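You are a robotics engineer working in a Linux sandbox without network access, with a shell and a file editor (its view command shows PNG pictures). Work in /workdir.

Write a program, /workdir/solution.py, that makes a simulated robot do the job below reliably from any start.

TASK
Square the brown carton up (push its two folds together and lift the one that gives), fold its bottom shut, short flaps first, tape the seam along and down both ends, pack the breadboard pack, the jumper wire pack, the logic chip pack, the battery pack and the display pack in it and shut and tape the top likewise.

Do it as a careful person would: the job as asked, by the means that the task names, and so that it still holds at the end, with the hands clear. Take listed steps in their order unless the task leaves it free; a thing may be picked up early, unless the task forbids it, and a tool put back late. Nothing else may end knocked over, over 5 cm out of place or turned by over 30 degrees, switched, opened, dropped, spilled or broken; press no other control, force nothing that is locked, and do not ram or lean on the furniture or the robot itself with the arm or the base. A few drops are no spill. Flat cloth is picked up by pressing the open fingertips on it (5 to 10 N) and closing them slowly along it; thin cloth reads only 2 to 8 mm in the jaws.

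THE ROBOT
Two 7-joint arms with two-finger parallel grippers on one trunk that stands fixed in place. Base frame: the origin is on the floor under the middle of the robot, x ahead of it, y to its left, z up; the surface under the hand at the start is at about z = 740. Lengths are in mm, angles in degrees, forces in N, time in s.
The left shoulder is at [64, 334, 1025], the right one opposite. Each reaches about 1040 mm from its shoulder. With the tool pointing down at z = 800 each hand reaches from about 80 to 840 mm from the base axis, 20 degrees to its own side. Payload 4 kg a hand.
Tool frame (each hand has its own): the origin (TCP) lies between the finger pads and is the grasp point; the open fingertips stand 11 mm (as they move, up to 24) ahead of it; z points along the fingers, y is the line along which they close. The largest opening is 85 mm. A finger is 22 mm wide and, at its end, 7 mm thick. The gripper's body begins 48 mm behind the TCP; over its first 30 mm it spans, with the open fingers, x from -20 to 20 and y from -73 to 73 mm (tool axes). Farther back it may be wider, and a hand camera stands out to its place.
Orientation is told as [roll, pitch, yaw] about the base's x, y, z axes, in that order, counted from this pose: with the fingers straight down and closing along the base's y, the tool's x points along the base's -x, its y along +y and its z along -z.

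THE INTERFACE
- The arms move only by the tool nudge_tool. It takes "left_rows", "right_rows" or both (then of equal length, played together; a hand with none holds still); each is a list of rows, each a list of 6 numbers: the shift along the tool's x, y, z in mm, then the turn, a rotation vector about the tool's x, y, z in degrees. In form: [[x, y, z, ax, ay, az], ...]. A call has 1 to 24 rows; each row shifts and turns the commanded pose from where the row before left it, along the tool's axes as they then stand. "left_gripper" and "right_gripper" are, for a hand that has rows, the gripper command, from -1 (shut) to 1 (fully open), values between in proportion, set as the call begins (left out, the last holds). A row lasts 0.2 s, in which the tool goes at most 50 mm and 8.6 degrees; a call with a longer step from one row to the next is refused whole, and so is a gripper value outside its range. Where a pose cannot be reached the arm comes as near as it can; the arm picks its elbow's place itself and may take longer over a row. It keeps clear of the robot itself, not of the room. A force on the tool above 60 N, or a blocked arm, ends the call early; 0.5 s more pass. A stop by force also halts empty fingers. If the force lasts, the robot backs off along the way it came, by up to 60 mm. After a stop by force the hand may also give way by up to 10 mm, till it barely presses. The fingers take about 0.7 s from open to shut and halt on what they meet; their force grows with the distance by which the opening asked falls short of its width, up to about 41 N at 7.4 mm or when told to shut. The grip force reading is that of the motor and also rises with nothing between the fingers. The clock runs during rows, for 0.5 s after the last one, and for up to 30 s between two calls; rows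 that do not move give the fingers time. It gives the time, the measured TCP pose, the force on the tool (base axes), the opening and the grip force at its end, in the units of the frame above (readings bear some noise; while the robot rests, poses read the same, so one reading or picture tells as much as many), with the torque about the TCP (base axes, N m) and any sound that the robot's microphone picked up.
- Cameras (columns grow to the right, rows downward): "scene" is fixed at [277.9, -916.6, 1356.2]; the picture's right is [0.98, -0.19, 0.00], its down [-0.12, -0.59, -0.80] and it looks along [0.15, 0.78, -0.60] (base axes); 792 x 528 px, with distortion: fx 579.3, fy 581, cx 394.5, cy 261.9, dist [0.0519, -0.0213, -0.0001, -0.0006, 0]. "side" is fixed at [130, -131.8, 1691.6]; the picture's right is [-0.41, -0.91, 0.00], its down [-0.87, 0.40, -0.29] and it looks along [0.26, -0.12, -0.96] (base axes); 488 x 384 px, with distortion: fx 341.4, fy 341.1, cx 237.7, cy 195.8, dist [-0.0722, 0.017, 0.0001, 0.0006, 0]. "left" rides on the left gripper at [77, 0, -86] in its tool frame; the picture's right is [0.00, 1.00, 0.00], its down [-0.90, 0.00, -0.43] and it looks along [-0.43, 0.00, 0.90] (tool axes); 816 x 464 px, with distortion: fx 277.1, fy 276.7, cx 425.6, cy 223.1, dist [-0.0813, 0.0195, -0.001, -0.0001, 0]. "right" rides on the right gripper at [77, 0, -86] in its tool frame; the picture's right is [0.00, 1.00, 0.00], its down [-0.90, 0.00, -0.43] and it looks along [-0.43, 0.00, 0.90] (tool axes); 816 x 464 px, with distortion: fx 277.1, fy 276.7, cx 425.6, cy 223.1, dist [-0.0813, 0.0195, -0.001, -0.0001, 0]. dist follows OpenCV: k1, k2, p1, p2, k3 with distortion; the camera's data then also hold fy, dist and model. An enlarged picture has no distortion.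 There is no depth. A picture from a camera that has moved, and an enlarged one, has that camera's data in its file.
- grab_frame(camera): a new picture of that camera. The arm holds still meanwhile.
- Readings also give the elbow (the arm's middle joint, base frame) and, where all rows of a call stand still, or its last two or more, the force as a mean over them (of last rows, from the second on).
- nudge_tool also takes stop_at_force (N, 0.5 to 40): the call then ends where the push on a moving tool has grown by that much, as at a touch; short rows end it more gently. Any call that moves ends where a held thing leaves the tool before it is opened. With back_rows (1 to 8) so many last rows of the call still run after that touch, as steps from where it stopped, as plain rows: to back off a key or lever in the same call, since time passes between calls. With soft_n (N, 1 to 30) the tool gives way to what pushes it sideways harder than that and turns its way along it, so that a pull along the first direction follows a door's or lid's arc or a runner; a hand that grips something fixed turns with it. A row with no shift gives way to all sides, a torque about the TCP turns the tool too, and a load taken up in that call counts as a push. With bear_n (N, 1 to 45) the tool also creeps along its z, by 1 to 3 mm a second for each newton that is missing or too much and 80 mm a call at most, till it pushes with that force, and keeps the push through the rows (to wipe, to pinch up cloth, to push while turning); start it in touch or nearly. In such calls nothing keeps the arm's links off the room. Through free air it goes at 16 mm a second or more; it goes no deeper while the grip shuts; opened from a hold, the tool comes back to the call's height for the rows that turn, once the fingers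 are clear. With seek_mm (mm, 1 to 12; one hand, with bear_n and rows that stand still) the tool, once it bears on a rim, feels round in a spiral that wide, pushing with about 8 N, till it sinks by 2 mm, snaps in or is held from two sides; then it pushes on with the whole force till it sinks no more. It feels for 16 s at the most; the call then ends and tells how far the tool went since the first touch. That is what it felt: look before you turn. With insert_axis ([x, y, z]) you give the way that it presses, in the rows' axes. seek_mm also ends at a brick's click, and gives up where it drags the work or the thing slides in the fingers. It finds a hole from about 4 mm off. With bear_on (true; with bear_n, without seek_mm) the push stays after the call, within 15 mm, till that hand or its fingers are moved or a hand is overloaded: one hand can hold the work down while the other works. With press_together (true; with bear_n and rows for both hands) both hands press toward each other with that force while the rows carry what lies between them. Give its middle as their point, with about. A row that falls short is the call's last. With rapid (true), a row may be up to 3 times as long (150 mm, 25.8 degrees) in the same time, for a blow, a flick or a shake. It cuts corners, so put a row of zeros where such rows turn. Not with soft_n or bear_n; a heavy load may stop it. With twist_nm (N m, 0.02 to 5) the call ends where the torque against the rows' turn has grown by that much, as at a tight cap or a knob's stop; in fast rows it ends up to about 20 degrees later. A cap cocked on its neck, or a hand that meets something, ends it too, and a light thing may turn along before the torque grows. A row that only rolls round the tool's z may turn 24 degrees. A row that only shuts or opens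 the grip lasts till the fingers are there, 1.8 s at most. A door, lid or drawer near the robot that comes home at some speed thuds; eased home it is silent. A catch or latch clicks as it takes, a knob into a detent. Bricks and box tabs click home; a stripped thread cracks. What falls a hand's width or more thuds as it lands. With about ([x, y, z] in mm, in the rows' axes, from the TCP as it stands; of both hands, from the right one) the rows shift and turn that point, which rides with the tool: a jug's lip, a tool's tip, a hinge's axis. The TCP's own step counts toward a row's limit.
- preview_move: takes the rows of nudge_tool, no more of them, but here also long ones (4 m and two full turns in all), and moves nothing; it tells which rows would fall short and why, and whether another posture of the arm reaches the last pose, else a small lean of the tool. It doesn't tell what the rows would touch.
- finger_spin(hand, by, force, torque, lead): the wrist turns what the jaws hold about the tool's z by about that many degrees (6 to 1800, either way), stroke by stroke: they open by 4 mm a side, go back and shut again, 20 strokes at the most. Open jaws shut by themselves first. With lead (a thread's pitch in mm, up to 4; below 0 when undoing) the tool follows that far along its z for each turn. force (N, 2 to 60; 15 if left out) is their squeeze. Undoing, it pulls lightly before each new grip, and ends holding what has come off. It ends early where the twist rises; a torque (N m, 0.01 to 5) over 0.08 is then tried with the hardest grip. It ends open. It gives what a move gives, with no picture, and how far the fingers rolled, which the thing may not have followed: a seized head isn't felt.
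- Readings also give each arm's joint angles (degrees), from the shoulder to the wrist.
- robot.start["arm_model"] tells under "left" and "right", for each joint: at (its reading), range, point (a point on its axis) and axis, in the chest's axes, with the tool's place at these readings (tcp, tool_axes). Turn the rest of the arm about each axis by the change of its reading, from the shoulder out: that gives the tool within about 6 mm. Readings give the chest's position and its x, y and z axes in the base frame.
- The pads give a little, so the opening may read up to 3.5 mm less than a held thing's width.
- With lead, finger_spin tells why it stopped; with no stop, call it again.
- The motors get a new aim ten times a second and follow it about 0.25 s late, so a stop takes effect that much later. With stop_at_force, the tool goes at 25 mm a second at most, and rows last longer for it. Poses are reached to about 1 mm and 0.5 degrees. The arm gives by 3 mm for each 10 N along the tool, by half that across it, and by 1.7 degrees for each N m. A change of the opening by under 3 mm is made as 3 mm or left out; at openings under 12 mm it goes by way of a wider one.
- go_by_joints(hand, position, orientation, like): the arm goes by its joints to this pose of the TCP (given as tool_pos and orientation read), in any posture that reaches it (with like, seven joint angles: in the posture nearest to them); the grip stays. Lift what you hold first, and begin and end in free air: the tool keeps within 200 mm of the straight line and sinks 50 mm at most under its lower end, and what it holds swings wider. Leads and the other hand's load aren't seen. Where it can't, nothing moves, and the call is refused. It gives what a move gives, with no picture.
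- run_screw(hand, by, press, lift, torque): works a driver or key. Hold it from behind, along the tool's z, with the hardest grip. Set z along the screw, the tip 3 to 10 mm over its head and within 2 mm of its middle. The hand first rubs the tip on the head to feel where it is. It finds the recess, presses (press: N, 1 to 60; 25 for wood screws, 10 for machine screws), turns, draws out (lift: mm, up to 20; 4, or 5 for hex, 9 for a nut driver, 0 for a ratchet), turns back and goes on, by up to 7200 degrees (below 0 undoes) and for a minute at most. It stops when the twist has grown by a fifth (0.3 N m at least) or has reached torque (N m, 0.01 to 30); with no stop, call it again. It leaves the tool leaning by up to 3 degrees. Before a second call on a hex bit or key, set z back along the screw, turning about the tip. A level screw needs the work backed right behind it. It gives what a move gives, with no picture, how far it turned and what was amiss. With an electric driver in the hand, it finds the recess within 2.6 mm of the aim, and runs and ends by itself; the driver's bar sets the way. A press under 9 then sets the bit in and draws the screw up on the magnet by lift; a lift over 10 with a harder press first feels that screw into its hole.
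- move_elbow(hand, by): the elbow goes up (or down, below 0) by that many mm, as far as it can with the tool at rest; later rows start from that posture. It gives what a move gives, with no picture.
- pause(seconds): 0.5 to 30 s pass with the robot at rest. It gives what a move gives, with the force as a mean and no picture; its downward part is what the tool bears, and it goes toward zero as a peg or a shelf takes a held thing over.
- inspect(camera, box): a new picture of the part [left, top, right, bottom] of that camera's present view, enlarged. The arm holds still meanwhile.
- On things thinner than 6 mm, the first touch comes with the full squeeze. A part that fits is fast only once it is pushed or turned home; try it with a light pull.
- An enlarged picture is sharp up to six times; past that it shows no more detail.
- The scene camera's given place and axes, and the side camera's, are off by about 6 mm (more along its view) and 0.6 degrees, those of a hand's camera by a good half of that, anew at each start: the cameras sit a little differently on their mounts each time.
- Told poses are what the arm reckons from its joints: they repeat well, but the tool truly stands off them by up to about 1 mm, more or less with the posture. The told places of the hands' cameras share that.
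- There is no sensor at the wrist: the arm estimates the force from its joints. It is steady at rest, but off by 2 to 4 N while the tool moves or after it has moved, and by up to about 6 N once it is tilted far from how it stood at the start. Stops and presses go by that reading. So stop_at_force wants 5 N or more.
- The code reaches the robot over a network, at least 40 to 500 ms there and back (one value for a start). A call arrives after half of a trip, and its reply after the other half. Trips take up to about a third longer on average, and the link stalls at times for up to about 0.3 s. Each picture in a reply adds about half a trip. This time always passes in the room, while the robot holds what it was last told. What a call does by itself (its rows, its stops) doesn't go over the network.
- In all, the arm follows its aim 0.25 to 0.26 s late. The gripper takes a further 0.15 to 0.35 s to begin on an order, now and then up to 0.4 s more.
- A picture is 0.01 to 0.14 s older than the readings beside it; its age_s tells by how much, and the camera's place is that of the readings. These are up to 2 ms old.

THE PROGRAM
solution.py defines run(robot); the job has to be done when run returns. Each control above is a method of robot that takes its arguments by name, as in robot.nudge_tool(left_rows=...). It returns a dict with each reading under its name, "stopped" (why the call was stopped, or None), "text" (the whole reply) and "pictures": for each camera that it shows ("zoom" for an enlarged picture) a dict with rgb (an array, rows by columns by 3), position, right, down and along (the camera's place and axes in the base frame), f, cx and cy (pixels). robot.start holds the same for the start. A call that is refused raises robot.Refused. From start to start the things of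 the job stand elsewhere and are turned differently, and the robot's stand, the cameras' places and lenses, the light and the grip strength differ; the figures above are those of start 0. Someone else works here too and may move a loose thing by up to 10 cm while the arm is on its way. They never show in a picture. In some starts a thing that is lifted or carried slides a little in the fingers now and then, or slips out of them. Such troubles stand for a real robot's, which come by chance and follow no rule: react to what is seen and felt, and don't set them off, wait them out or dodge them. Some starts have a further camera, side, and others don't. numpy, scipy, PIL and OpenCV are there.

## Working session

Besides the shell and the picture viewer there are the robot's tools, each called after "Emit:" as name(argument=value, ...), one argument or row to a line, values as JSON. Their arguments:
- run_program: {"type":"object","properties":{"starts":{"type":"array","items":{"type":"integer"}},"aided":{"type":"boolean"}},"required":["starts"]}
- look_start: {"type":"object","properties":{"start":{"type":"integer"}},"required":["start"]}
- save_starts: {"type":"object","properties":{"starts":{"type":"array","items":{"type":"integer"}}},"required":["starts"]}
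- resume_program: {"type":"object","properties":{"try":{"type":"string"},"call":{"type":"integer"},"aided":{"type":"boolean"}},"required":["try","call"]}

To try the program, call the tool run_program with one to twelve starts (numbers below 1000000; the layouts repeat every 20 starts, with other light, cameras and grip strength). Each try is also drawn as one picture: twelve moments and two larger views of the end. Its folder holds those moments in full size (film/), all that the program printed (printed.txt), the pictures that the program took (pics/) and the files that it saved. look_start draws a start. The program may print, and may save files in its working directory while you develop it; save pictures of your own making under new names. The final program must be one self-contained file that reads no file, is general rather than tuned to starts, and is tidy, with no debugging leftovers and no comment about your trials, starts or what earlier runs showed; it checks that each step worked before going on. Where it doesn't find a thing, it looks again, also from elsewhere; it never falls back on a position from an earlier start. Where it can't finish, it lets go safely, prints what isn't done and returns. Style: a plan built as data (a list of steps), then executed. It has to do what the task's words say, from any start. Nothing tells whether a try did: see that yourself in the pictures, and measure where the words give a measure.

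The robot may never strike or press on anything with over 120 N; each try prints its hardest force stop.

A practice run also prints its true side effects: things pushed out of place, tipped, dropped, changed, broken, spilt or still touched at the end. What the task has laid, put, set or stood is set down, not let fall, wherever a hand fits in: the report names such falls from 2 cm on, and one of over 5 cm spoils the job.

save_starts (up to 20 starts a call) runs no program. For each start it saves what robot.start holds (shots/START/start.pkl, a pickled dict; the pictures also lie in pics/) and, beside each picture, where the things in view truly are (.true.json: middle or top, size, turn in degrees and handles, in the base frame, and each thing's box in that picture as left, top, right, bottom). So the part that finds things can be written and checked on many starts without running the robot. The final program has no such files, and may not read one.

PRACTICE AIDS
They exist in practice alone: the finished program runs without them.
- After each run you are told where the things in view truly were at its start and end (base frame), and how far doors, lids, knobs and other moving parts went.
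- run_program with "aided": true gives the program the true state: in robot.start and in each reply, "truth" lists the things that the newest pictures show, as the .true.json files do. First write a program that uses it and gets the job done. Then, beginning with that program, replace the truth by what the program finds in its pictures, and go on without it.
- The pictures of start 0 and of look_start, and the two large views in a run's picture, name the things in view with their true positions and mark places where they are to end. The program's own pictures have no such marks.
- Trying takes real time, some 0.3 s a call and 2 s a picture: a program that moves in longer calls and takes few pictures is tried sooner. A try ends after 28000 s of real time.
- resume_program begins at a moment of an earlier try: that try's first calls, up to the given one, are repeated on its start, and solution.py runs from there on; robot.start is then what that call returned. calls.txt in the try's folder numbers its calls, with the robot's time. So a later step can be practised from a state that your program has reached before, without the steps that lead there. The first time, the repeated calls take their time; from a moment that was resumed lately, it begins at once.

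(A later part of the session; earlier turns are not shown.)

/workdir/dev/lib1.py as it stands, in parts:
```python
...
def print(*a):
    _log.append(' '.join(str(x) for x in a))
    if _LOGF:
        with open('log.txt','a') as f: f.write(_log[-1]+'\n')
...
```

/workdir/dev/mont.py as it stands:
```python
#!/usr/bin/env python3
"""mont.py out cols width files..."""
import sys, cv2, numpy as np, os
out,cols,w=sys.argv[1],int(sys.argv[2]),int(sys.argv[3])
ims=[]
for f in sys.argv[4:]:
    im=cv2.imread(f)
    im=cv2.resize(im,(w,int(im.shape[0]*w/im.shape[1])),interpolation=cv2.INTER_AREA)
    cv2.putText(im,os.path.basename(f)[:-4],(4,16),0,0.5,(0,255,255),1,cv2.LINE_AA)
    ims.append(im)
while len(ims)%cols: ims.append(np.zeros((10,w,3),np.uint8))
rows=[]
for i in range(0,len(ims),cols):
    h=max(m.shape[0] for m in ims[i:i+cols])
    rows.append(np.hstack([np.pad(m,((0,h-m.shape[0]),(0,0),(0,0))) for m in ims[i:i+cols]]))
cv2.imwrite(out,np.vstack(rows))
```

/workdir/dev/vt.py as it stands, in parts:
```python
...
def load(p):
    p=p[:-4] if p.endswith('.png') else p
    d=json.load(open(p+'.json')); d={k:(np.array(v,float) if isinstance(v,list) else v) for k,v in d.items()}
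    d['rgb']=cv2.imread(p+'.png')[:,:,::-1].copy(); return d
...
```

View /workdir/view/a.png

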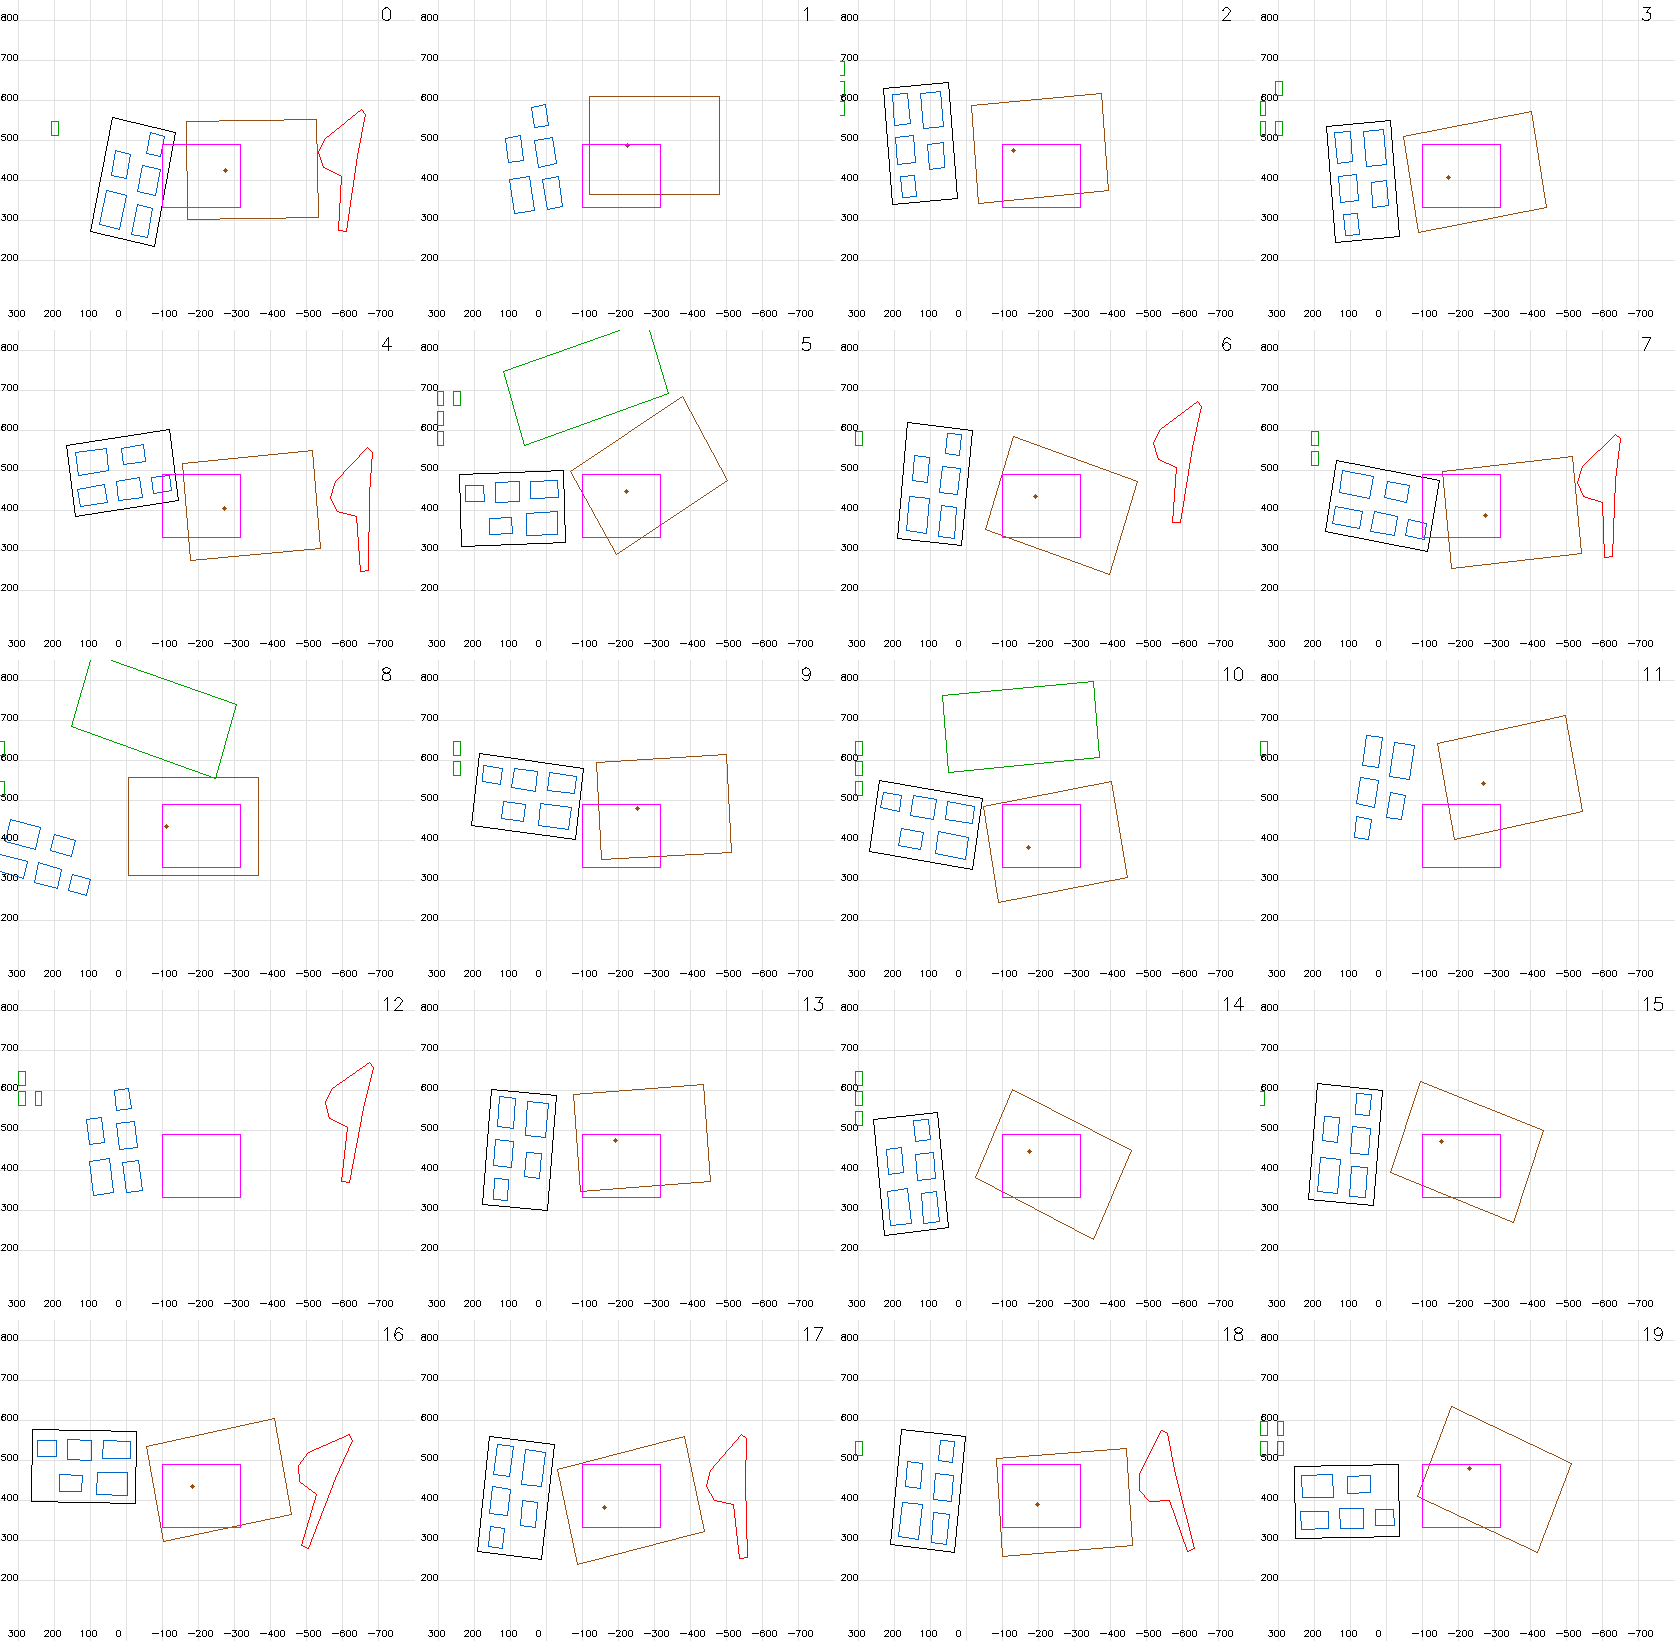

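```bash
cd /workdir; for r in 011 012 013 014; do echo == $r; cut -c1-170 runs/${r}_start17/log.txt; done; cat dev/e9.py
```

```text
== 011
a4 #2 t45 |l d(-1.9,17.5,0.4) F(-5.7,27.2,10.5) w45 |r d(4.7,-17.6,2.1) F(7.8,-26.3,-0.2) w44 | C(383,-163,742) y-77 t0 lw=5
a7 #3 t46 |l d(-1.0,13.8,0.3) F(-5.4,22.1,8.8) w45 |r d(3.9,-14.1,1.5) F(5.0,-21.5,-0.2) w44 | C(383,-163,742) y-77 t0 lw=8
a12 #4 t48 |l d(-0.0,8.5,0.3) F(-1.7,13.4,4.6) w44 |r d(2.3,-8.7,1.7) F(4.4,-13.3,0.0) w44 | C(383,-163,742) y-77 t0 lw=13
a20 #5 t50 |l d(0.8,4.2,0.2) F(0.1,6.6,1.7) w44 |r d(1.6,-4.3,0.9) F(2.4,-6.4,-1.1) w44 | C(383,-163,742) y-77 t0 lw=20
a30 #6 t52 |l d(1.0,3.2,0.0) F(0.7,4.6,0.7) w44 |r d(1.7,-3.2,-0.2) F(2.9,-5.4,0.3) w44 | C(383,-163,742) y-77 t0 lw=30
a45 #7 t54 |l d(1.1,2.5,-1.0) F(1.2,5.1,-3.5) w44 |r d(0.9,-3.1,1.0) F(1.4,-5.1,2.3) w44 | C(382,-161,747) y-77 t3 lw=47
a90 #8 t57 |l d(1.0,0.5,0.1) F(2.2,0.9,-3.5) w44 |r d(0.4,0.0,0.1) F(2.2,-1.7,0.0) w44 | C(382,-165,749) y-77 t3 lw=95
back80 #11 t60 |l d(1.0,0.5,0.1) F(2.4,0.0,-2.9) w44 |r d(0.3,-0.9,-0.1) F(2.2,-0.2,-0.7) w44 | C(382,-165,749) y-77 t3 lw=84 rw=84
back70 #12 t62 |l d(1.0,0.5,0.2) F(2.3,0.0,-2.7) w44 |r d(0.3,-0.7,-0.3) F(1.9,-0.1,-0.1) w44 | C(382,-165,748) y-77 t3 lw=75 rw=75
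back55 #13 t63 |l d(1.0,0.4,0.3) F(2.3,-0.4,-2.5) w44 |r d(0.0,-0.5,0.2) F(1.9,0.1,-1.1) w44 | C(382,-165,747) y-77 t3 lw=59 rw=59
       C(382,-164,747) y-77 t3 bw=121 lw=59 rw=59
a115 #16 t72 |l d(0.7,1.5,1.0) F(0.9,3.8,-2.8) w44 |r d(0.8,-0.8,0.2) F(1.9,-2.4,0.4) w44 | C(381,-167,754) y-77 t7 lw=129 rw=129
back100 #18 t75 |l d(0.7,0.2,0.2) F(1.9,0.2,-2.9) w44 |r d(0.6,-0.3,-0.2) F(0.1,-0.1,-0.8) w44 | C(381,-168,749) y-77 t4 lw=111 rw=111
back85 #19 t76 |l d(0.7,0.2,0.5) F(1.9,-0.1,-2.0) w44 |r d(-0.0,-0.6,-0.0) F(1.7,-0.1,-1.8) w44 | C(381,-171,742) y-77 t0 lw=92 rw=92
back65 #20 t78 |l d(0.6,0.3,0.4) F(1.8,-0.1,-2.0) w44 |r d(0.4,-0.8,-0.3) F(1.5,0.6,0.3) w44 | C(381,-170,742) y-77 t0 lw=71 rw=71
       C(381,-170,742) y-77 t0 bw=109 lw=71 rw=71
== 012
at135 #4 t91 |r d(-0.0,-0.3,0.2) F(2.7,0.2,0.4) w44 | C(373,-92,742) y-84 t0 lw=43 rw=43
free #5 t94 |r d(-0.3,0.3,0.8) F(2.9,0.9,0.1) w44 | C(373,-92,742) y-84 t0 lw=43 rw=43
       C(373,-92,742) y-84 t0 bw=137 ltf=2 lw=43 rw=43
at135 #8 t104 |r d(-0.2,0.1,0.6) F(1.7,0.9,0.2) w44 | C(373,-92,742) y-84 t0 lw=43 rw=43
held #9 t125 |r d(-0.2,0.1,0.9) F(1.8,1.0,0.3) w44 | C(373,-92,742) y-84 t0 lw=43 rw=43
free #10 t128 |r d(0.1,-0.1,1.4) F(1.9,1.2,0.6) w44 | C(373,-92,742) y-84 t0 lw=43 rw=43
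       C(373,-92,742) y-84 t0 bw=137 ltf=2 lw=43 rw=43
at150 #13 t137 |r d(-0.2,-0.1,1.2) F(2.3,1.4,-0.6) w44 | C(372,-86,742) y-87 t0 lw=29 rw=29
free #14 t140 |r d(-0.1,0.4,0.5) F(2.3,1.6,-1.4) w44 | C(372,-86,742) y-87 t0 lw=41 rw=41
       C(372,-86,742) y-87 t0 bw=139 ltf=2 lw=41 rw=41
at165 #18 t151 |r d(-0.2,0.2,0.4) F(1.1,1.3,1.1) w44 | C(372,-82,742) y-88 t0 lw=15 rw=15
free #21 t156 |r d(-0.0,0.3,0.9) F(0.6,0.4,-0.6) w44 | C(371,-84,742) y-88 t0 lw=30 rw=30
       C(371,-84,742) y-88 t0 bw=150 lw=30 rw=30
       C(371,-84,742) y-88 t0 bw=150 lw=30 rw=30
== 013
a30 #2 t48 |l d(0.8,5.0,0.1) F(-0.2,8.4,1.6) w44 |r d(1.1,-3.2,0.1) F(2.9,-4.6,-0.3) w44 | C(384,-171,744) y-77 t1 lw=27 rw=27
a120 #3 t52 |l d(0.8,3.6,10.2) F(-0.2,10.2,16.1) w44 |r d(0.7,-2.5,0.0) F(3.1,-4.6,-1.6) w44 | C(408,-280,761) y-77 t11 lw=134 rw=134
pre #6 t54 |l d(-0.2,8.4,9.6) F(-3.4,19.7,18.6) w44 |r d(1.6,-4.7,7.2) F(2.9,-9.3,16.0) w46 | C(409,-281,761) y-77 t11 lw=135 rw=135
  TXT stopped in row 3 (right hand): the held thing left the tool; the commanded pose is now the measured one
left out #7 t56 |l d(0.0,0.0,0.0) F(1.2,-1.3,-2.4) w44 |r d(-0.6,-0.5,-0.2) F(1.4,-0.3,0.2) w44 | C(406,-270,742) y-77 t0 lw=124 rw=124
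a135 #8 t57 |r d(-0.4,-0.9,-0.0) F(2.3,0.0,-0.1) w44 | C(406,-270,742) y-77 t0 lw=131 rw=131
a145 #9 t58 |r d(1.4,-3.9,9.0) F(1.0,-5.5,23.2) w46 | C(406,-271,742) y-77 t0 lw=135 rw=135
  TXT stopped in row 2 (right hand): the force on the tool passed its limit at 62 N (the readings are from after the stop); the commanded pose is now the measured one
a155 #10 t60 |r d(0.0,0.0,0.0) F(1.6,-0.8,6.2) w43 | C(407,-270,742) y-77 t0 lw=135 rw=135
back #12 t63 |r d(-0.7,-0.2,-1.4) F(0.9,-0.2,0.1) w43 | C(405,-268,742) y-77 t0 lw=97 rw=97
free #13 t66 |r d(-0.5,0.6,-2.6) F(0.5,-0.2,0.0) w43 | C(405,-268,742) y-77 t0 lw=90 rw=90
       C(405,-268,742) y-77 t0 lw=90 rw=90
== 014
a30 #2 t48 |l d(0.8,5.0,0.1) F(-0.2,8.4,1.6) w44 |r d(1.1,-3.2,0.1) F(2.9,-4.6,-0.3) w44 | C(384,-171,744) y-77 t1 lw=27 rw=27
a90 #3 t51 |l d(1.2,0.2,0.7) F(0.5,2.4,-1.5) w44 |r d(0.3,0.3,0.1) F(2.3,-2.6,-0.7) w44 | C(398,-236,749) y-77 t4 lw=95 rw=95
rest #4 t53 |l d(0.4,3.3,-0.9) F(1.2,5.4,-1.5) w44 |r d(3.6,-8.7,10.4) F(4.0,-13.8,25.0) w45 | C(397,-232,747) y-77 t3 lw=66 rw=66
at90 #5 t55 |l d(1.0,0.3,-0.1) F(1.0,2.6,-2.4) w44 |r d(0.2,0.0,0.4) F(2.6,-1.0,-0.5) w44 | C(398,-236,761) y-77 t4 lw=88 rw=88
rest #7 t78 |l d(0.4,3.1,-0.8) F(0.5,6.1,-1.1) w44 |r d(3.6,-8.2,10.8) F(3.7,-11.7,23.6) w45 | C(397,-233,747) y-77 t3 lw=67 rw=67
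       C(397,-230,747) y-77 t3 bw=114 lw=66 rw=66
  TXT stopped in row 6 (right hand): the held thing left the tool; the commanded pose is now the measured one
at100 #9 t91 |l d(1.4,0.1,0.1) F(0.5,2.8,-2.0) w44 |r d(0.0,0.0,0.0) F(2.7,-0.6,0.3) w44 | C(398,-236,756) y-77 t1 lw=80 rw=80
  OFF right [ 15.5  -1.8 -14.8   0.2   0.1  -0.1]
rest #10 t94 |l d(-0.2,5.9,-1.6) F(-0.9,7.7,0.2) w44 |r d(5.2,-14.7,14.8) F(5.0,-20.2,31.1) w44 | C(397,-230,746) y-77 t3 lw=60 rw=60
at100 #11 t97 |l d(0.3,2.8,-1.0) F(-1.3,5.4,-2.7) w44 |r d(1.1,-2.7,0.6) F(3.6,-6.7,1.2) w44 | C(397,-234,761) y-77 t3 lw=97 rw=97
  OFF right [ 14.5  -2.1 -15.1   0.3  -0.1   0. ]
rest #13 t116 |l d(0.0,6.1,-1.9) F(0.0,7.7,-0.4) w44 |r d(5.3,-13.7,15.1) F(6.0,-18.9,30.2) w45 | C(397,-229,747) y-77 t3 lw=60 rw=60
at103 #14 t118 |l d(-0.2,4.9,-1.5) F(-1.7,10.3,-3.7) w44 |r d(2.3,-5.5,1.0) F(3.1,-11.0,1.2) w44 | C(397,-231,761) y-77 t3 lw=98 rw=98
left out #15 t122 |l d(0.2,-1.0,1.2) F(0.6,-0.2,-1.3) w44 |r d(0.0,-0.3,-0.4) F(2.1,0.6,0.6) w44 | C(364,-98,753) y-76 t6 lw=38 rw=38
a110 #16 t123 |r d(-0.3,-0.2,-0.5) F(2.3,-0.2,0.0) w44 | C(364,-98,753) y-76 t6 lw=38 rw=38
a120 #17 t125 |r d(-0.1,0.4,-0.6) F(1.5,1.0,-0.7) w44 | C(364,-98,753) y-76 t6 lw=38 rw=38
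a130 #18 t126 |r d(-0.1,0.6,0.0) F(1.1,-0.6,0.3) w44 | C(364,-98,753) y-76 t6 lw=38 rw=38
rest #19 t130 |l d(0.2,-1.0,1.3) F(0.7,-0.2,-1.4) w44 |r d(0.3,-0.2,-0.6) F(1.6,0.1,-0.6) w44 | C(364,-98,753) y-76 t6 lw=38 rw=38
       C(364,-98,753) y-76 t6 bw=142 lw=38 rw=38
def frame(b):
    t=b.truth['brown carton']; return T([t['centre'][0],t['centre'][1],740],Rz(t['yaw']+90))
def ang(b):
    for n in ('left','right'):
        if 'brown carton %s wall'%n in b.fresh: return b.truth['brown carton %s wall'%n]['now']
    return 180-b.truth['brown carton back wall']['now']
def main(b):
    b.pic('scene'); w=44; W=('rw','lw'); R=['right']
    C=frame(b); mid=(C@[0,0,60,1])[:3]
    b.move(left=[T([0,40,30])@b.cmd['left'],C@tool([0,230,260],Rx(-20)@Rz(-90),w)],right=T([0,-10,60])@b.cmd['right'])
    def top(C,a,dz,du=0): return C@tool([0,-85-150*np.cos(np.radians(a))+du,4.5+150*np.sin(np.radians(a))+dz],Rz(90),w)
    for goal,hold in ((135,0),(135,20),(150,0),(165,0)):
        C=frame(b); a0=ang(b)
        b.move(right=top(C,a0,20))
        path=[top(C,a,-2.5) for a in np.linspace(a0,120,6)]
        path+=[top(C,a,-1,150*(np.cos(np.radians(a))+.5)) for a in np.linspace(120,goal,4)[1:]]
        b.move(right=path,step=15); b.log('at%d'%goal,R,W)
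        if hold: b.pause(hold); b.log('held',R,W)
        if goal==165: b.zoom('scene',mid,600)
        du=150*(np.cos(np.radians(goal))+.5)
        b.move(right=[top(C,a,0,du) for a in np.linspace(goal,goal*.55+12,5)[1:]]+[top(C,90,20,du)],step=20); b.log('free',R,W)
        b.pause(2); b.carton()
    b.pause(15); b.carton(); b.zoom('scene',mid,600)
```

```bash
cd /workdir; for r in 025 028 030; do echo == $r; cut -c1-170 runs/${r}_start17/log.txt; done; ls runs/030_start17 runs/030_start17/pics; ./py - <<'E'
import pickle
s=pickle.load(open('shots/17/start.pkl','rb'))
print(s.keys()); print(s['text'][-900:])
E
```

```text
== 025
press #3 t290 |l d(0.1,0.0,4.0) F(0.1,2.0,11.0) w50 |r d(-0.2,-2.4,1.0) F(1.0,-2.5,-5.1) w22 | C(356,-226,861) y-89 t90 bbf=90 fbf=90
  TXT heard: rip
up #7 t295 |l d(0.2,0.0,3.9) F(0.3,2.0,11.1) w50 |r d(-0.4,-0.8,-0.0) F(-0.2,-2.9,-4.7) w22 | C(357,-226,861) y-89 t90 bbf=90 fbf=90
  TXT heard: rip
corner #9 t298 |l d(0.2,0.0,3.8) F(0.4,2.3,11.2) w50 |r d(0.1,-1.4,1.2) F(0.2,-1.7,-1.6) w22 | C(357,-226,861) y-89 t90 bbf=90 fbf=90
  TXT heard: rip
along #10 t301 |l d(0.3,0.0,3.8) F(0.7,1.3,10.5) w50 |r d(0.1,1.3,2.9) F(1.8,0.4,2.2) w22 | C(357,-226,861) y-89 t90 bbf=90 fbf=90
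    [('red tape gun', [435.0, -339.0, 1050.0], [307.0, 125.0, 58.0])]
== 028
  fly left margin 20 [ 73.  44.   0.  42.  21.  87. 106.]
  fly right margin 24 [ 14.  17.   0.  87.   1.  73. -13.]
bridge #7 t223 |l d(0.4,-0.0,0.5) F(0.1,1.4,0.4) w60 |r d(0.6,-0.0,0.8) F(1.6,0.8,2.0) w85 | C(364,-228,861) y-89 t90 lbf=91 rbf=91
n20 #9 t227 |l d(-0.9,-0.1,7.0) F(-3.4,1.6,9.5) w61 |r d(0.5,0.2,0.9) F(2.5,1.3,1.7) w85 | C(368,-228,861) y-89 t90 fbf=16 lbf=91 rbf=91
  TXT the left forearm leant on something, up to 9 N
n80 #10 t230 |l d(0.3,-1.1,4.0) F(0.4,0.7,6.1) w61 |r d(0.2,0.3,0.7) F(0.3,1.1,1.6) w85 | C(368,-227,861) y-89 t90 fbf=75 lbf=91 rbf=91
n90 #12 t233 |l d(0.5,-1.0,4.3) F(-0.1,0.4,5.6) w61 |r d(0.8,0.2,0.2) F(2.1,2.0,0.7) w14 | C(368,-227,861) y-89 t90 fbf=90 lbf=90 rbf=90
f62 #14 t238 |l d(-1.3,-1.4,4.4) F(-2.8,1.2,4.6) w61 |r d(2.7,-0.9,5.1) F(4.8,-1.4,8.8) w14 | C(355,-225,861) y-92 t90 bbf=45 fbf=90 lbf=90 rbf=90
swap #15 t241 |l d(0.0,-0.2,-0.1) F(-0.4,0.2,0.4) w60 |r d(2.4,-1.9,5.1) F(4.2,-1.9,9.5) w15 | C(345,-223,861) y-92 t90 bbf=84 fbf=56 lbf=90 rbf=89
re #17 t246 |l d(0.3,-0.4,0.0) F(0.0,1.0,-2.0) w85 |r d(1.8,-1.8,4.5) F(3.2,-1.8,9.0) w15 | C(345,-223,861) y-93 t90 bbf=84 fbf=52 lbf=90 rbf=89
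hold #20 t250 |l d(3.3,-0.6,7.0) F(2.9,1.0,8.3) w86 |r d(0.1,-0.6,2.7) F(0.7,0.1,4.5) w15 | C(343,-223,861) y-93 t90 bbf=90 fbf=87 lbf=90 rbf=90
held #23 t254 |l d(2.4,-0.9,6.9) F(3.1,1.1,8.7) w86 |r d(0.3,0.0,-0.3) F(1.6,0.7,1.1) w14 | C(342,-223,861) y-93 t90 bbf=90 fbf=87 lbf=90 rbf=90
grip #28 t264 |r d(0.7,-0.1,0.0) F(1.9,0.4,0.8) w22 | C(343,-223,861) y-93 t90 bbf=90 btf=-2 bw=88 fbf=87 lbf=90 lw=92 rbf=90 rw=92
2.2 [-51.6, 32.2, -5.9, 133.7, -3.7, 11.0, 55.4]
pivot #29 t266 |r d(0.9,-0.2,0.7) F(1.9,0.4,-1.5) w28 | C(343,-223,861) y-93 t90 bbf=90 btf=-2 bw=88 fbf=87 lbf=90 lw=92 rbf=90 rw=92
[-0.2, 0.55, 0.23] [-81.8, 22.0, -33.0, 134.6, -12.4, 16.5, 68.7]
      gun ([422.0, -519.0, 804.0], 5.0, 15, [[334.0, -544.0, 829.0]]) []
pivot #31 t269 |r d(0.6,-0.5,0.3) F(1.7,1.9,-1.0) w23 | C(343,-223,861) y-93 t90 bbf=90 btf=-2 bw=88 fbf=87 lbf=90 lw=92 rbf=90 rw=92
[-0.42, 0.76, 0.0] [-107.9, 21.3, -59.3, 132.8, -27.2, 19.8, 82.8]
      gun ([455.0, -518.0, 839.0], 4.0, 32, [[378.0, -541.0, 889.0]]) []
pivot #33 t272 |r d(1.1,-0.8,0.7) F(-0.1,0.5,-1.9) w23 | C(343,-223,861) y-93 t90 bbf=90 btf=-2 bw=88 fbf=87 lbf=90 lw=92 rbf=90 rw=92
[-0.3, 0.38, -0.01] [-115.3, 30.6, -76.1, 131.6, -35.2, 11.9, 87.4]
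      gun ([501.0, -514.0, 867.0], 4.0, 49, [[442.0, -535.0, 938.0]]) []
up #36 t278 |r d(0.6,-1.1,-0.6) F(0.6,-0.8,-4.9) w22 | C(343,-222,861) y-93 t90 bbf=90 btf=-2 bw=88 fbf=87 lbf=90 lw=92 rbf=90 rw=92
      gun ([594.0, -503.0, 916.0], 4.0, 84, [[585.0, -521.0, 1009.0]]) []
[-0.17, 0.32, 0.13] [-34.4, 30.2, -20.5, 68.3, 6.2, 73.9, 21.0] [[   0.    -0.1    1.   585.8]
 [   0.     1.     0.1 -502.4]
 [  -1.     0.     0.   934. ]
 [   0.     0.     0.     1. ]]
start #39 t284 |l d(2.5,-1.5,6.8) F(2.5,1.7,7.5) w86 |r d(-0.0,-0.2,0.0) F(1.3,0.6,-4.0) w22 | C(343,-222,861) y-93 t90 bbf=90 fbf=87 lbf=90 rbf=90
[27.6, 23.1, -28.7, 70.3, 21.6, 87.0, -53.2]
== 030
press #3 t303 |r d(-0.7,1.1,5.6) F(0.7,1.2,10.1) w22 | C(323,-219,861) y-98 t90 bbf=90 fbf=90 ftf=3 lw=92
     M [-0.45, 0.55, 0.08]
  TXT heard: rip
u40 #4 t305 |r d(-0.7,0.4,5.4) F(2.3,1.2,10.0) w22 | C(323,-220,861) y-98 t90 bbf=90 fbf=90 ftf=3 lw=92
     M [-0.77, 0.53, 0.02]
u10 #5 t307 |r d(0.1,5.3,6.9) F(3.0,5.9,11.5) w22 | C(323,-220,861) y-98 t90 bbf=90 fbf=90 ftf=3 lw=92
     M [1.28, 0.49, 0.0]
  TXT heard: rip
u-20 #6 t308 |r d(0.8,6.3,6.1) F(3.1,7.4,12.2) w25 | C(322,-220,861) y-98 t90 bbf=90 fbf=90 ftf=4 lw=92
     M [1.64, 0.33, -0.16]
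u-50 #7 t310 |r d(0.5,6.5,4.1) F(2.4,7.4,7.0) w29 | C(322,-220,861) y-98 t90 bbf=90 fbf=90 ftf=4 lw=92
     M [2.0, 0.43, -0.22]
u-80 #8 t312 |r d(1.2,6.2,0.3) F(1.4,9.1,1.8) w34 | C(322,-220,861) y-98 t90 bbf=90 fbf=90 ftf=4 lw=92
     M [2.04, 0.23, -0.19]
  TXT heard: snap
up50 #12 t316 |r d(0.2,-0.8,-3.9) F(2.2,0.6,-4.4) w22 | C(321,-221,861) y-98 t90 bbf=90 fbf=90 ftf=4 lw=92
     M [-0.14, 0.57, 0.12]
back #13 t317 |r d(0.5,-0.9,-4.0) F(1.3,0.9,-3.4) w22 | C(321,-221,861) y-98 t90 bbf=90 fbf=90 ftf=4 lw=92
     M [-0.14, 0.4, 0.04]
  TXT right hand out of reach, approached as far as the arm can: row 3 (row 3: joint 6 at its end (1 is at the shoulder); short by 5.0 mm and 0.0 degrees)
SHORT
runs/030_start17:
calls.txt
film
film.png
log.txt
pics
printed.txt
solution.py

runs/030_start17/pics:
168_scene.json
168_scene.png
176_side.json
176_side.png
177_scene.json
177_scene.png
178_zoom.json
178_zoom.png
182_scene.json
182_scene.png
dict_keys(['stopped', 'text', 't', 'left_tool_pos', 'left_orientation', 'left_wrist_force', 'left_moment', 'left_opening', 'left_gripper_force', 'left_joint angles', 'left_elbow', 'right_tool_pos', 'right_orientation', 'right_wrist_force', 'right_moment', 'right_opening', 'right_gripper_force', 'right_joint angles', 'right_elbow', 'chest position', 'chest axes', 'pictures', 'arm_model'])
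t: 0.0
left_tool_pos: [454.4, 66.3, 1082.4]
left_orientation: [-0.1, 0.1, 0.0]
left_wrist_force: [0.0, 0.0, 0.0]
left_moment: [0.0, 0.0, 0.0]
left_opening: 85.3
left_gripper_force: 0.0
left_joint angles: [26.5, 23.1, -11.4, 71.1, 4.4, 86.2, 142.7]
left_elbow: [208.9, 262.1, 1412.2]
right_tool_pos: [442.7, -315.1, 1037.8]
right_orientation: [0.0, 0.0, 0.0]
right_wrist_force: [0.0, 0.0, 0.0]
right_moment: [0.0, 0.0, 0.0]
right_opening: 85.3
right_gripper_force: 0.0
right_joint angles: [-49.7, 38.9, -91.1, 93.9, 39.0, 87.6, 136.4]
right_elbow: [219.0, -535.1, 1356.0]
chest position: [0.0, 0.1, 1024.8]
chest axes: [[1.0, 0.0004, 0.0], [-0.0004, 1.0, 0.0], [0.0, 0.0, 1.0]]
```

```bash
cd /workdir; for r in 029 031; do echo == $r; cut -c1-150 runs/${r}_start17/log.txt; done; ls -la --time-style=full-iso runs/028_start17/ | head; cat runs/028_start17/calls.txt | tail -3; ./py dev/mont.py view/a.png 4 450 shots/{0,1,2,3,4,5,6,7,8,9,10,11,12,13,14,15,16,17,18,19}/pics/000_scene.png
```

```text
== 029
[[  -0.1    0.     1.  -133.1]
 [  -0.    -1.    -0.   -18.5]
 [   1.    -0.     0.1    5.4]
 [   0.     0.     0.     1. ]]
hold #2 t287 |l d(1.4,0.9,10.5) F(2.8,3.6,21.4) w86 |r d(0.5,0.5,0.4) F(2.5,-0.6,-3.9) w22 | C(320,-219,861) y-98 t90 bbf=90 fbf=87 lw=92
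wall #3 t289 |l d(1.2,0.8,10.5) F(2.6,3.5,21.7) w86 |r d(0.8,1.3,1.0) F(1.8,2.8,-4.0) w22 | C(320,-219,861) y-98 t90 bbf=90 fbf=87 lw=92
up #6 t292 |l d(1.2,0.7,10.5) F(2.7,3.3,21.6) w86 |r d(1.2,1.3,0.9) F(3.0,3.7,-4.8) w22 | C(320,-219,861) y-98 t90 bbf=90 fbf=87 lw=92
  TXT heard: rip
corner #7 t296 |l d(0.6,0.5,10.4) F(2.3,3.2,21.7) w86 |r d(0.0,0.7,2.6) F(2.5,0.5,1.7) w22 | C(320,-219,861) y-98 t90 bbf=90 fbf=90 lw=92
anchor #10 t300 |l d(-1.1,0.5,10.2) F(-0.8,4.0,21.8) w86 |r d(0.3,0.8,2.3) F(2.1,-0.3,-0.4) w22 | C(322,-219,861) y-98 t90 bbf=90 fbf=90 ftf=3 lw=92
  TXT heard: rip
  TXT heard: snap
end #13 t311 |l d(-0.7,0.2,10.2) F(-0.3,3.5,22.1) w86 |r d(1.8,0.2,2.5) F(0.3,0.1,-2.1) w22 | C(323,-220,861) y-98 t90 bbf=90 fbf=90 ftf=3 lw=92
[-48.9, 23.2, -1.4, 73.7, -33.0, 108.8, 39.4]
down #15 t317 |l d(2.1,6.4,9.4) F(-0.6,12.2,22.2) w87 |r d(-1.2,-14.4,12.8) F(-2.3,-27.2,22.4) w31 | C(324,-210,861) y-94 t90 bbf=90 fbf=90 ftf=2 lw=9
[-57.0, 38.5, -1.0, 71.6, -35.0, 110.1, 50.6] [1.21, 0.07, 0.25]
tilt #18 t323 |l d(1.8,5.3,9.3) F(1.1,10.7,21.4) w87 |r d(1.6,0.5,7.6) F(0.4,-0.5,10.0) w36 | C(323,-210,861) y-94 t90 bbf=90 fbf=90 ftf=2 lw=92
off #19 t324 |l d(1.8,5.2,9.3) F(0.6,11.3,22.0) w87 |r d(1.8,2.7,6.9) F(-0.4,1.0,7.4) w36 | C(323,-210,861) y-94 t90 bbf=90 fbf=90 ftf=2 lw=92
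  OFF right [  5.6  -2.  -18.3   5.6   0.8  -0. ]
off #21 t328 |l d(1.7,5.2,9.3) F(1.0,10.6,21.4) w87 |r d(4.4,1.7,18.6) F(0.3,-3.1,28.3) w50 | C(323,-210,861) y-94 t90 bbf=90 fbf=90 ftf=2 lw=92
  TXT heard: thud
  TXT stopped in row 7 (right hand): the held thing left the tool; the commanded pose is now the measured one
off #23 t332 |l d(1.8,3.5,10.6) F(-0.1,2.3,1.7) w86 |r d(-0.6,-1.2,0.2) F(1.1,-0.1,-1.6) w0 | C(324,-212,861) y-94 t90 bbf=90 fbf=90 ftf=2 lw=92
free #25 t335 |l d(-0.4,2.7,12.6) F(0.7,1.2,-0.6) w85 |r d(-0.5,-0.7,0.0) F(0.8,0.5,-1.1) w0 | C(324,-212,861) y-94 t90 bbf=90 fbf=90 ftf=2 lw=92
      gun None []
== 031
[ 396.2 -226.5  908.8] 2.4000000000000057
anchor #3 t301 |l d(-1.1,-0.9,4.4) F(1.2,3.5,30.0) w63 |r d(0.0,0.7,3.1) F(2.5,0.6,6.5) w22 | C(255,-170,861) y-114 t90 bbf=90 btf=-3 bw=88 fbf=83 lbf
u40 #4 t303 |r d(0.1,1.1,3.5) F(2.0,1.9,8.4) w22 | C(255,-170,861) y-114 t90 bbf=90 fbf=83 lw=92
     M [-0.4, 0.59, 0.17]
u10 #5 t305 |r d(0.3,0.9,1.5) F(1.2,1.2,5.0) w22 | C(255,-171,861) y-114 t90 bbf=90 fbf=83 lw=92
     M [-0.32, 0.45, 0.08]
  TXT heard: snap
u-20 #6 t306 |r d(0.1,0.9,0.2) F(1.5,0.2,2.7) w22 | C(255,-171,861) y-114 t90 bbf=90 fbf=83 lw=92
     M [-0.13, 0.68, 0.1]
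u-50 #7 t308 |r d(0.5,0.2,-3.2) F(1.9,-0.5,-3.4) w22 | C(255,-171,861) y-114 t90 bbf=90 fbf=83 lw=92
     M [0.03, 0.59, 0.08]
u-80 #8 t310 |r d(0.4,-0.3,-3.4) F(1.5,-0.3,-3.5) w22 | C(255,-171,861) y-114 t90 bbf=90 fbf=83 lw=92
     M [0.01, 0.43, -0.03]
up #12 t313 |r d(0.9,0.0,-3.2) F(1.5,0.6,-4.7) w22 | C(255,-171,861) y-114 t90 bbf=90 fbf=83 lw=92
     M [-0.16, 0.34, -0.01]
away #13 t315 |r d(0.3,0.1,-4.5) F(2.8,0.2,-3.5) w22 | C(256,-171,861) y-114 t90 bbf=90 fbf=83 lw=92
     M [-0.01, 0.62, 0.12]
  TXT right hand out of reach, approached as far as the arm can: row 10 (row 10: the arm would meet the other arm; short by 3.0 mm and 0.0 degrees)
  TXT the right upper arm leant on something, up to 7 N
SHORT
total 1356
drwxr-xr-x  4 agent agent    4096 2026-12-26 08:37:42.338446656 +0000 .
drwxr-xr-x 33 agent agent    4096 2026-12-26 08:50:10.178413072 +0000 ..
-rw-r--r--  1 agent agent    2560 1970-01-01 00:00:00.000000000 +0000 calls.txt
drwxr-xr-x  2 agent agent    4096 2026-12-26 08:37:42.326446657 +0000 film
-rw-r--r--  1 agent agent 1344816 1970-01-01 00:00:00.000000000 +0000 film.png
-rw-r--r--  1 agent agent    3035 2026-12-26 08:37:02.802448432 +0000 log.txt
drwxr-xr-x  2 agent agent    4096 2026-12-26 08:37:02.780811140 +0000 pics
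-rw-r--r--  1 agent agent       0 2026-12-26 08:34:03.482126735 +0000 printed.txt
-rw-r--r--  1 agent agent   14447 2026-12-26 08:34:02.967042297 +0000 solution.py
118 283.9 s nudge_tool
119 284.4 s inspect
120 285.0 s grab_frame
```

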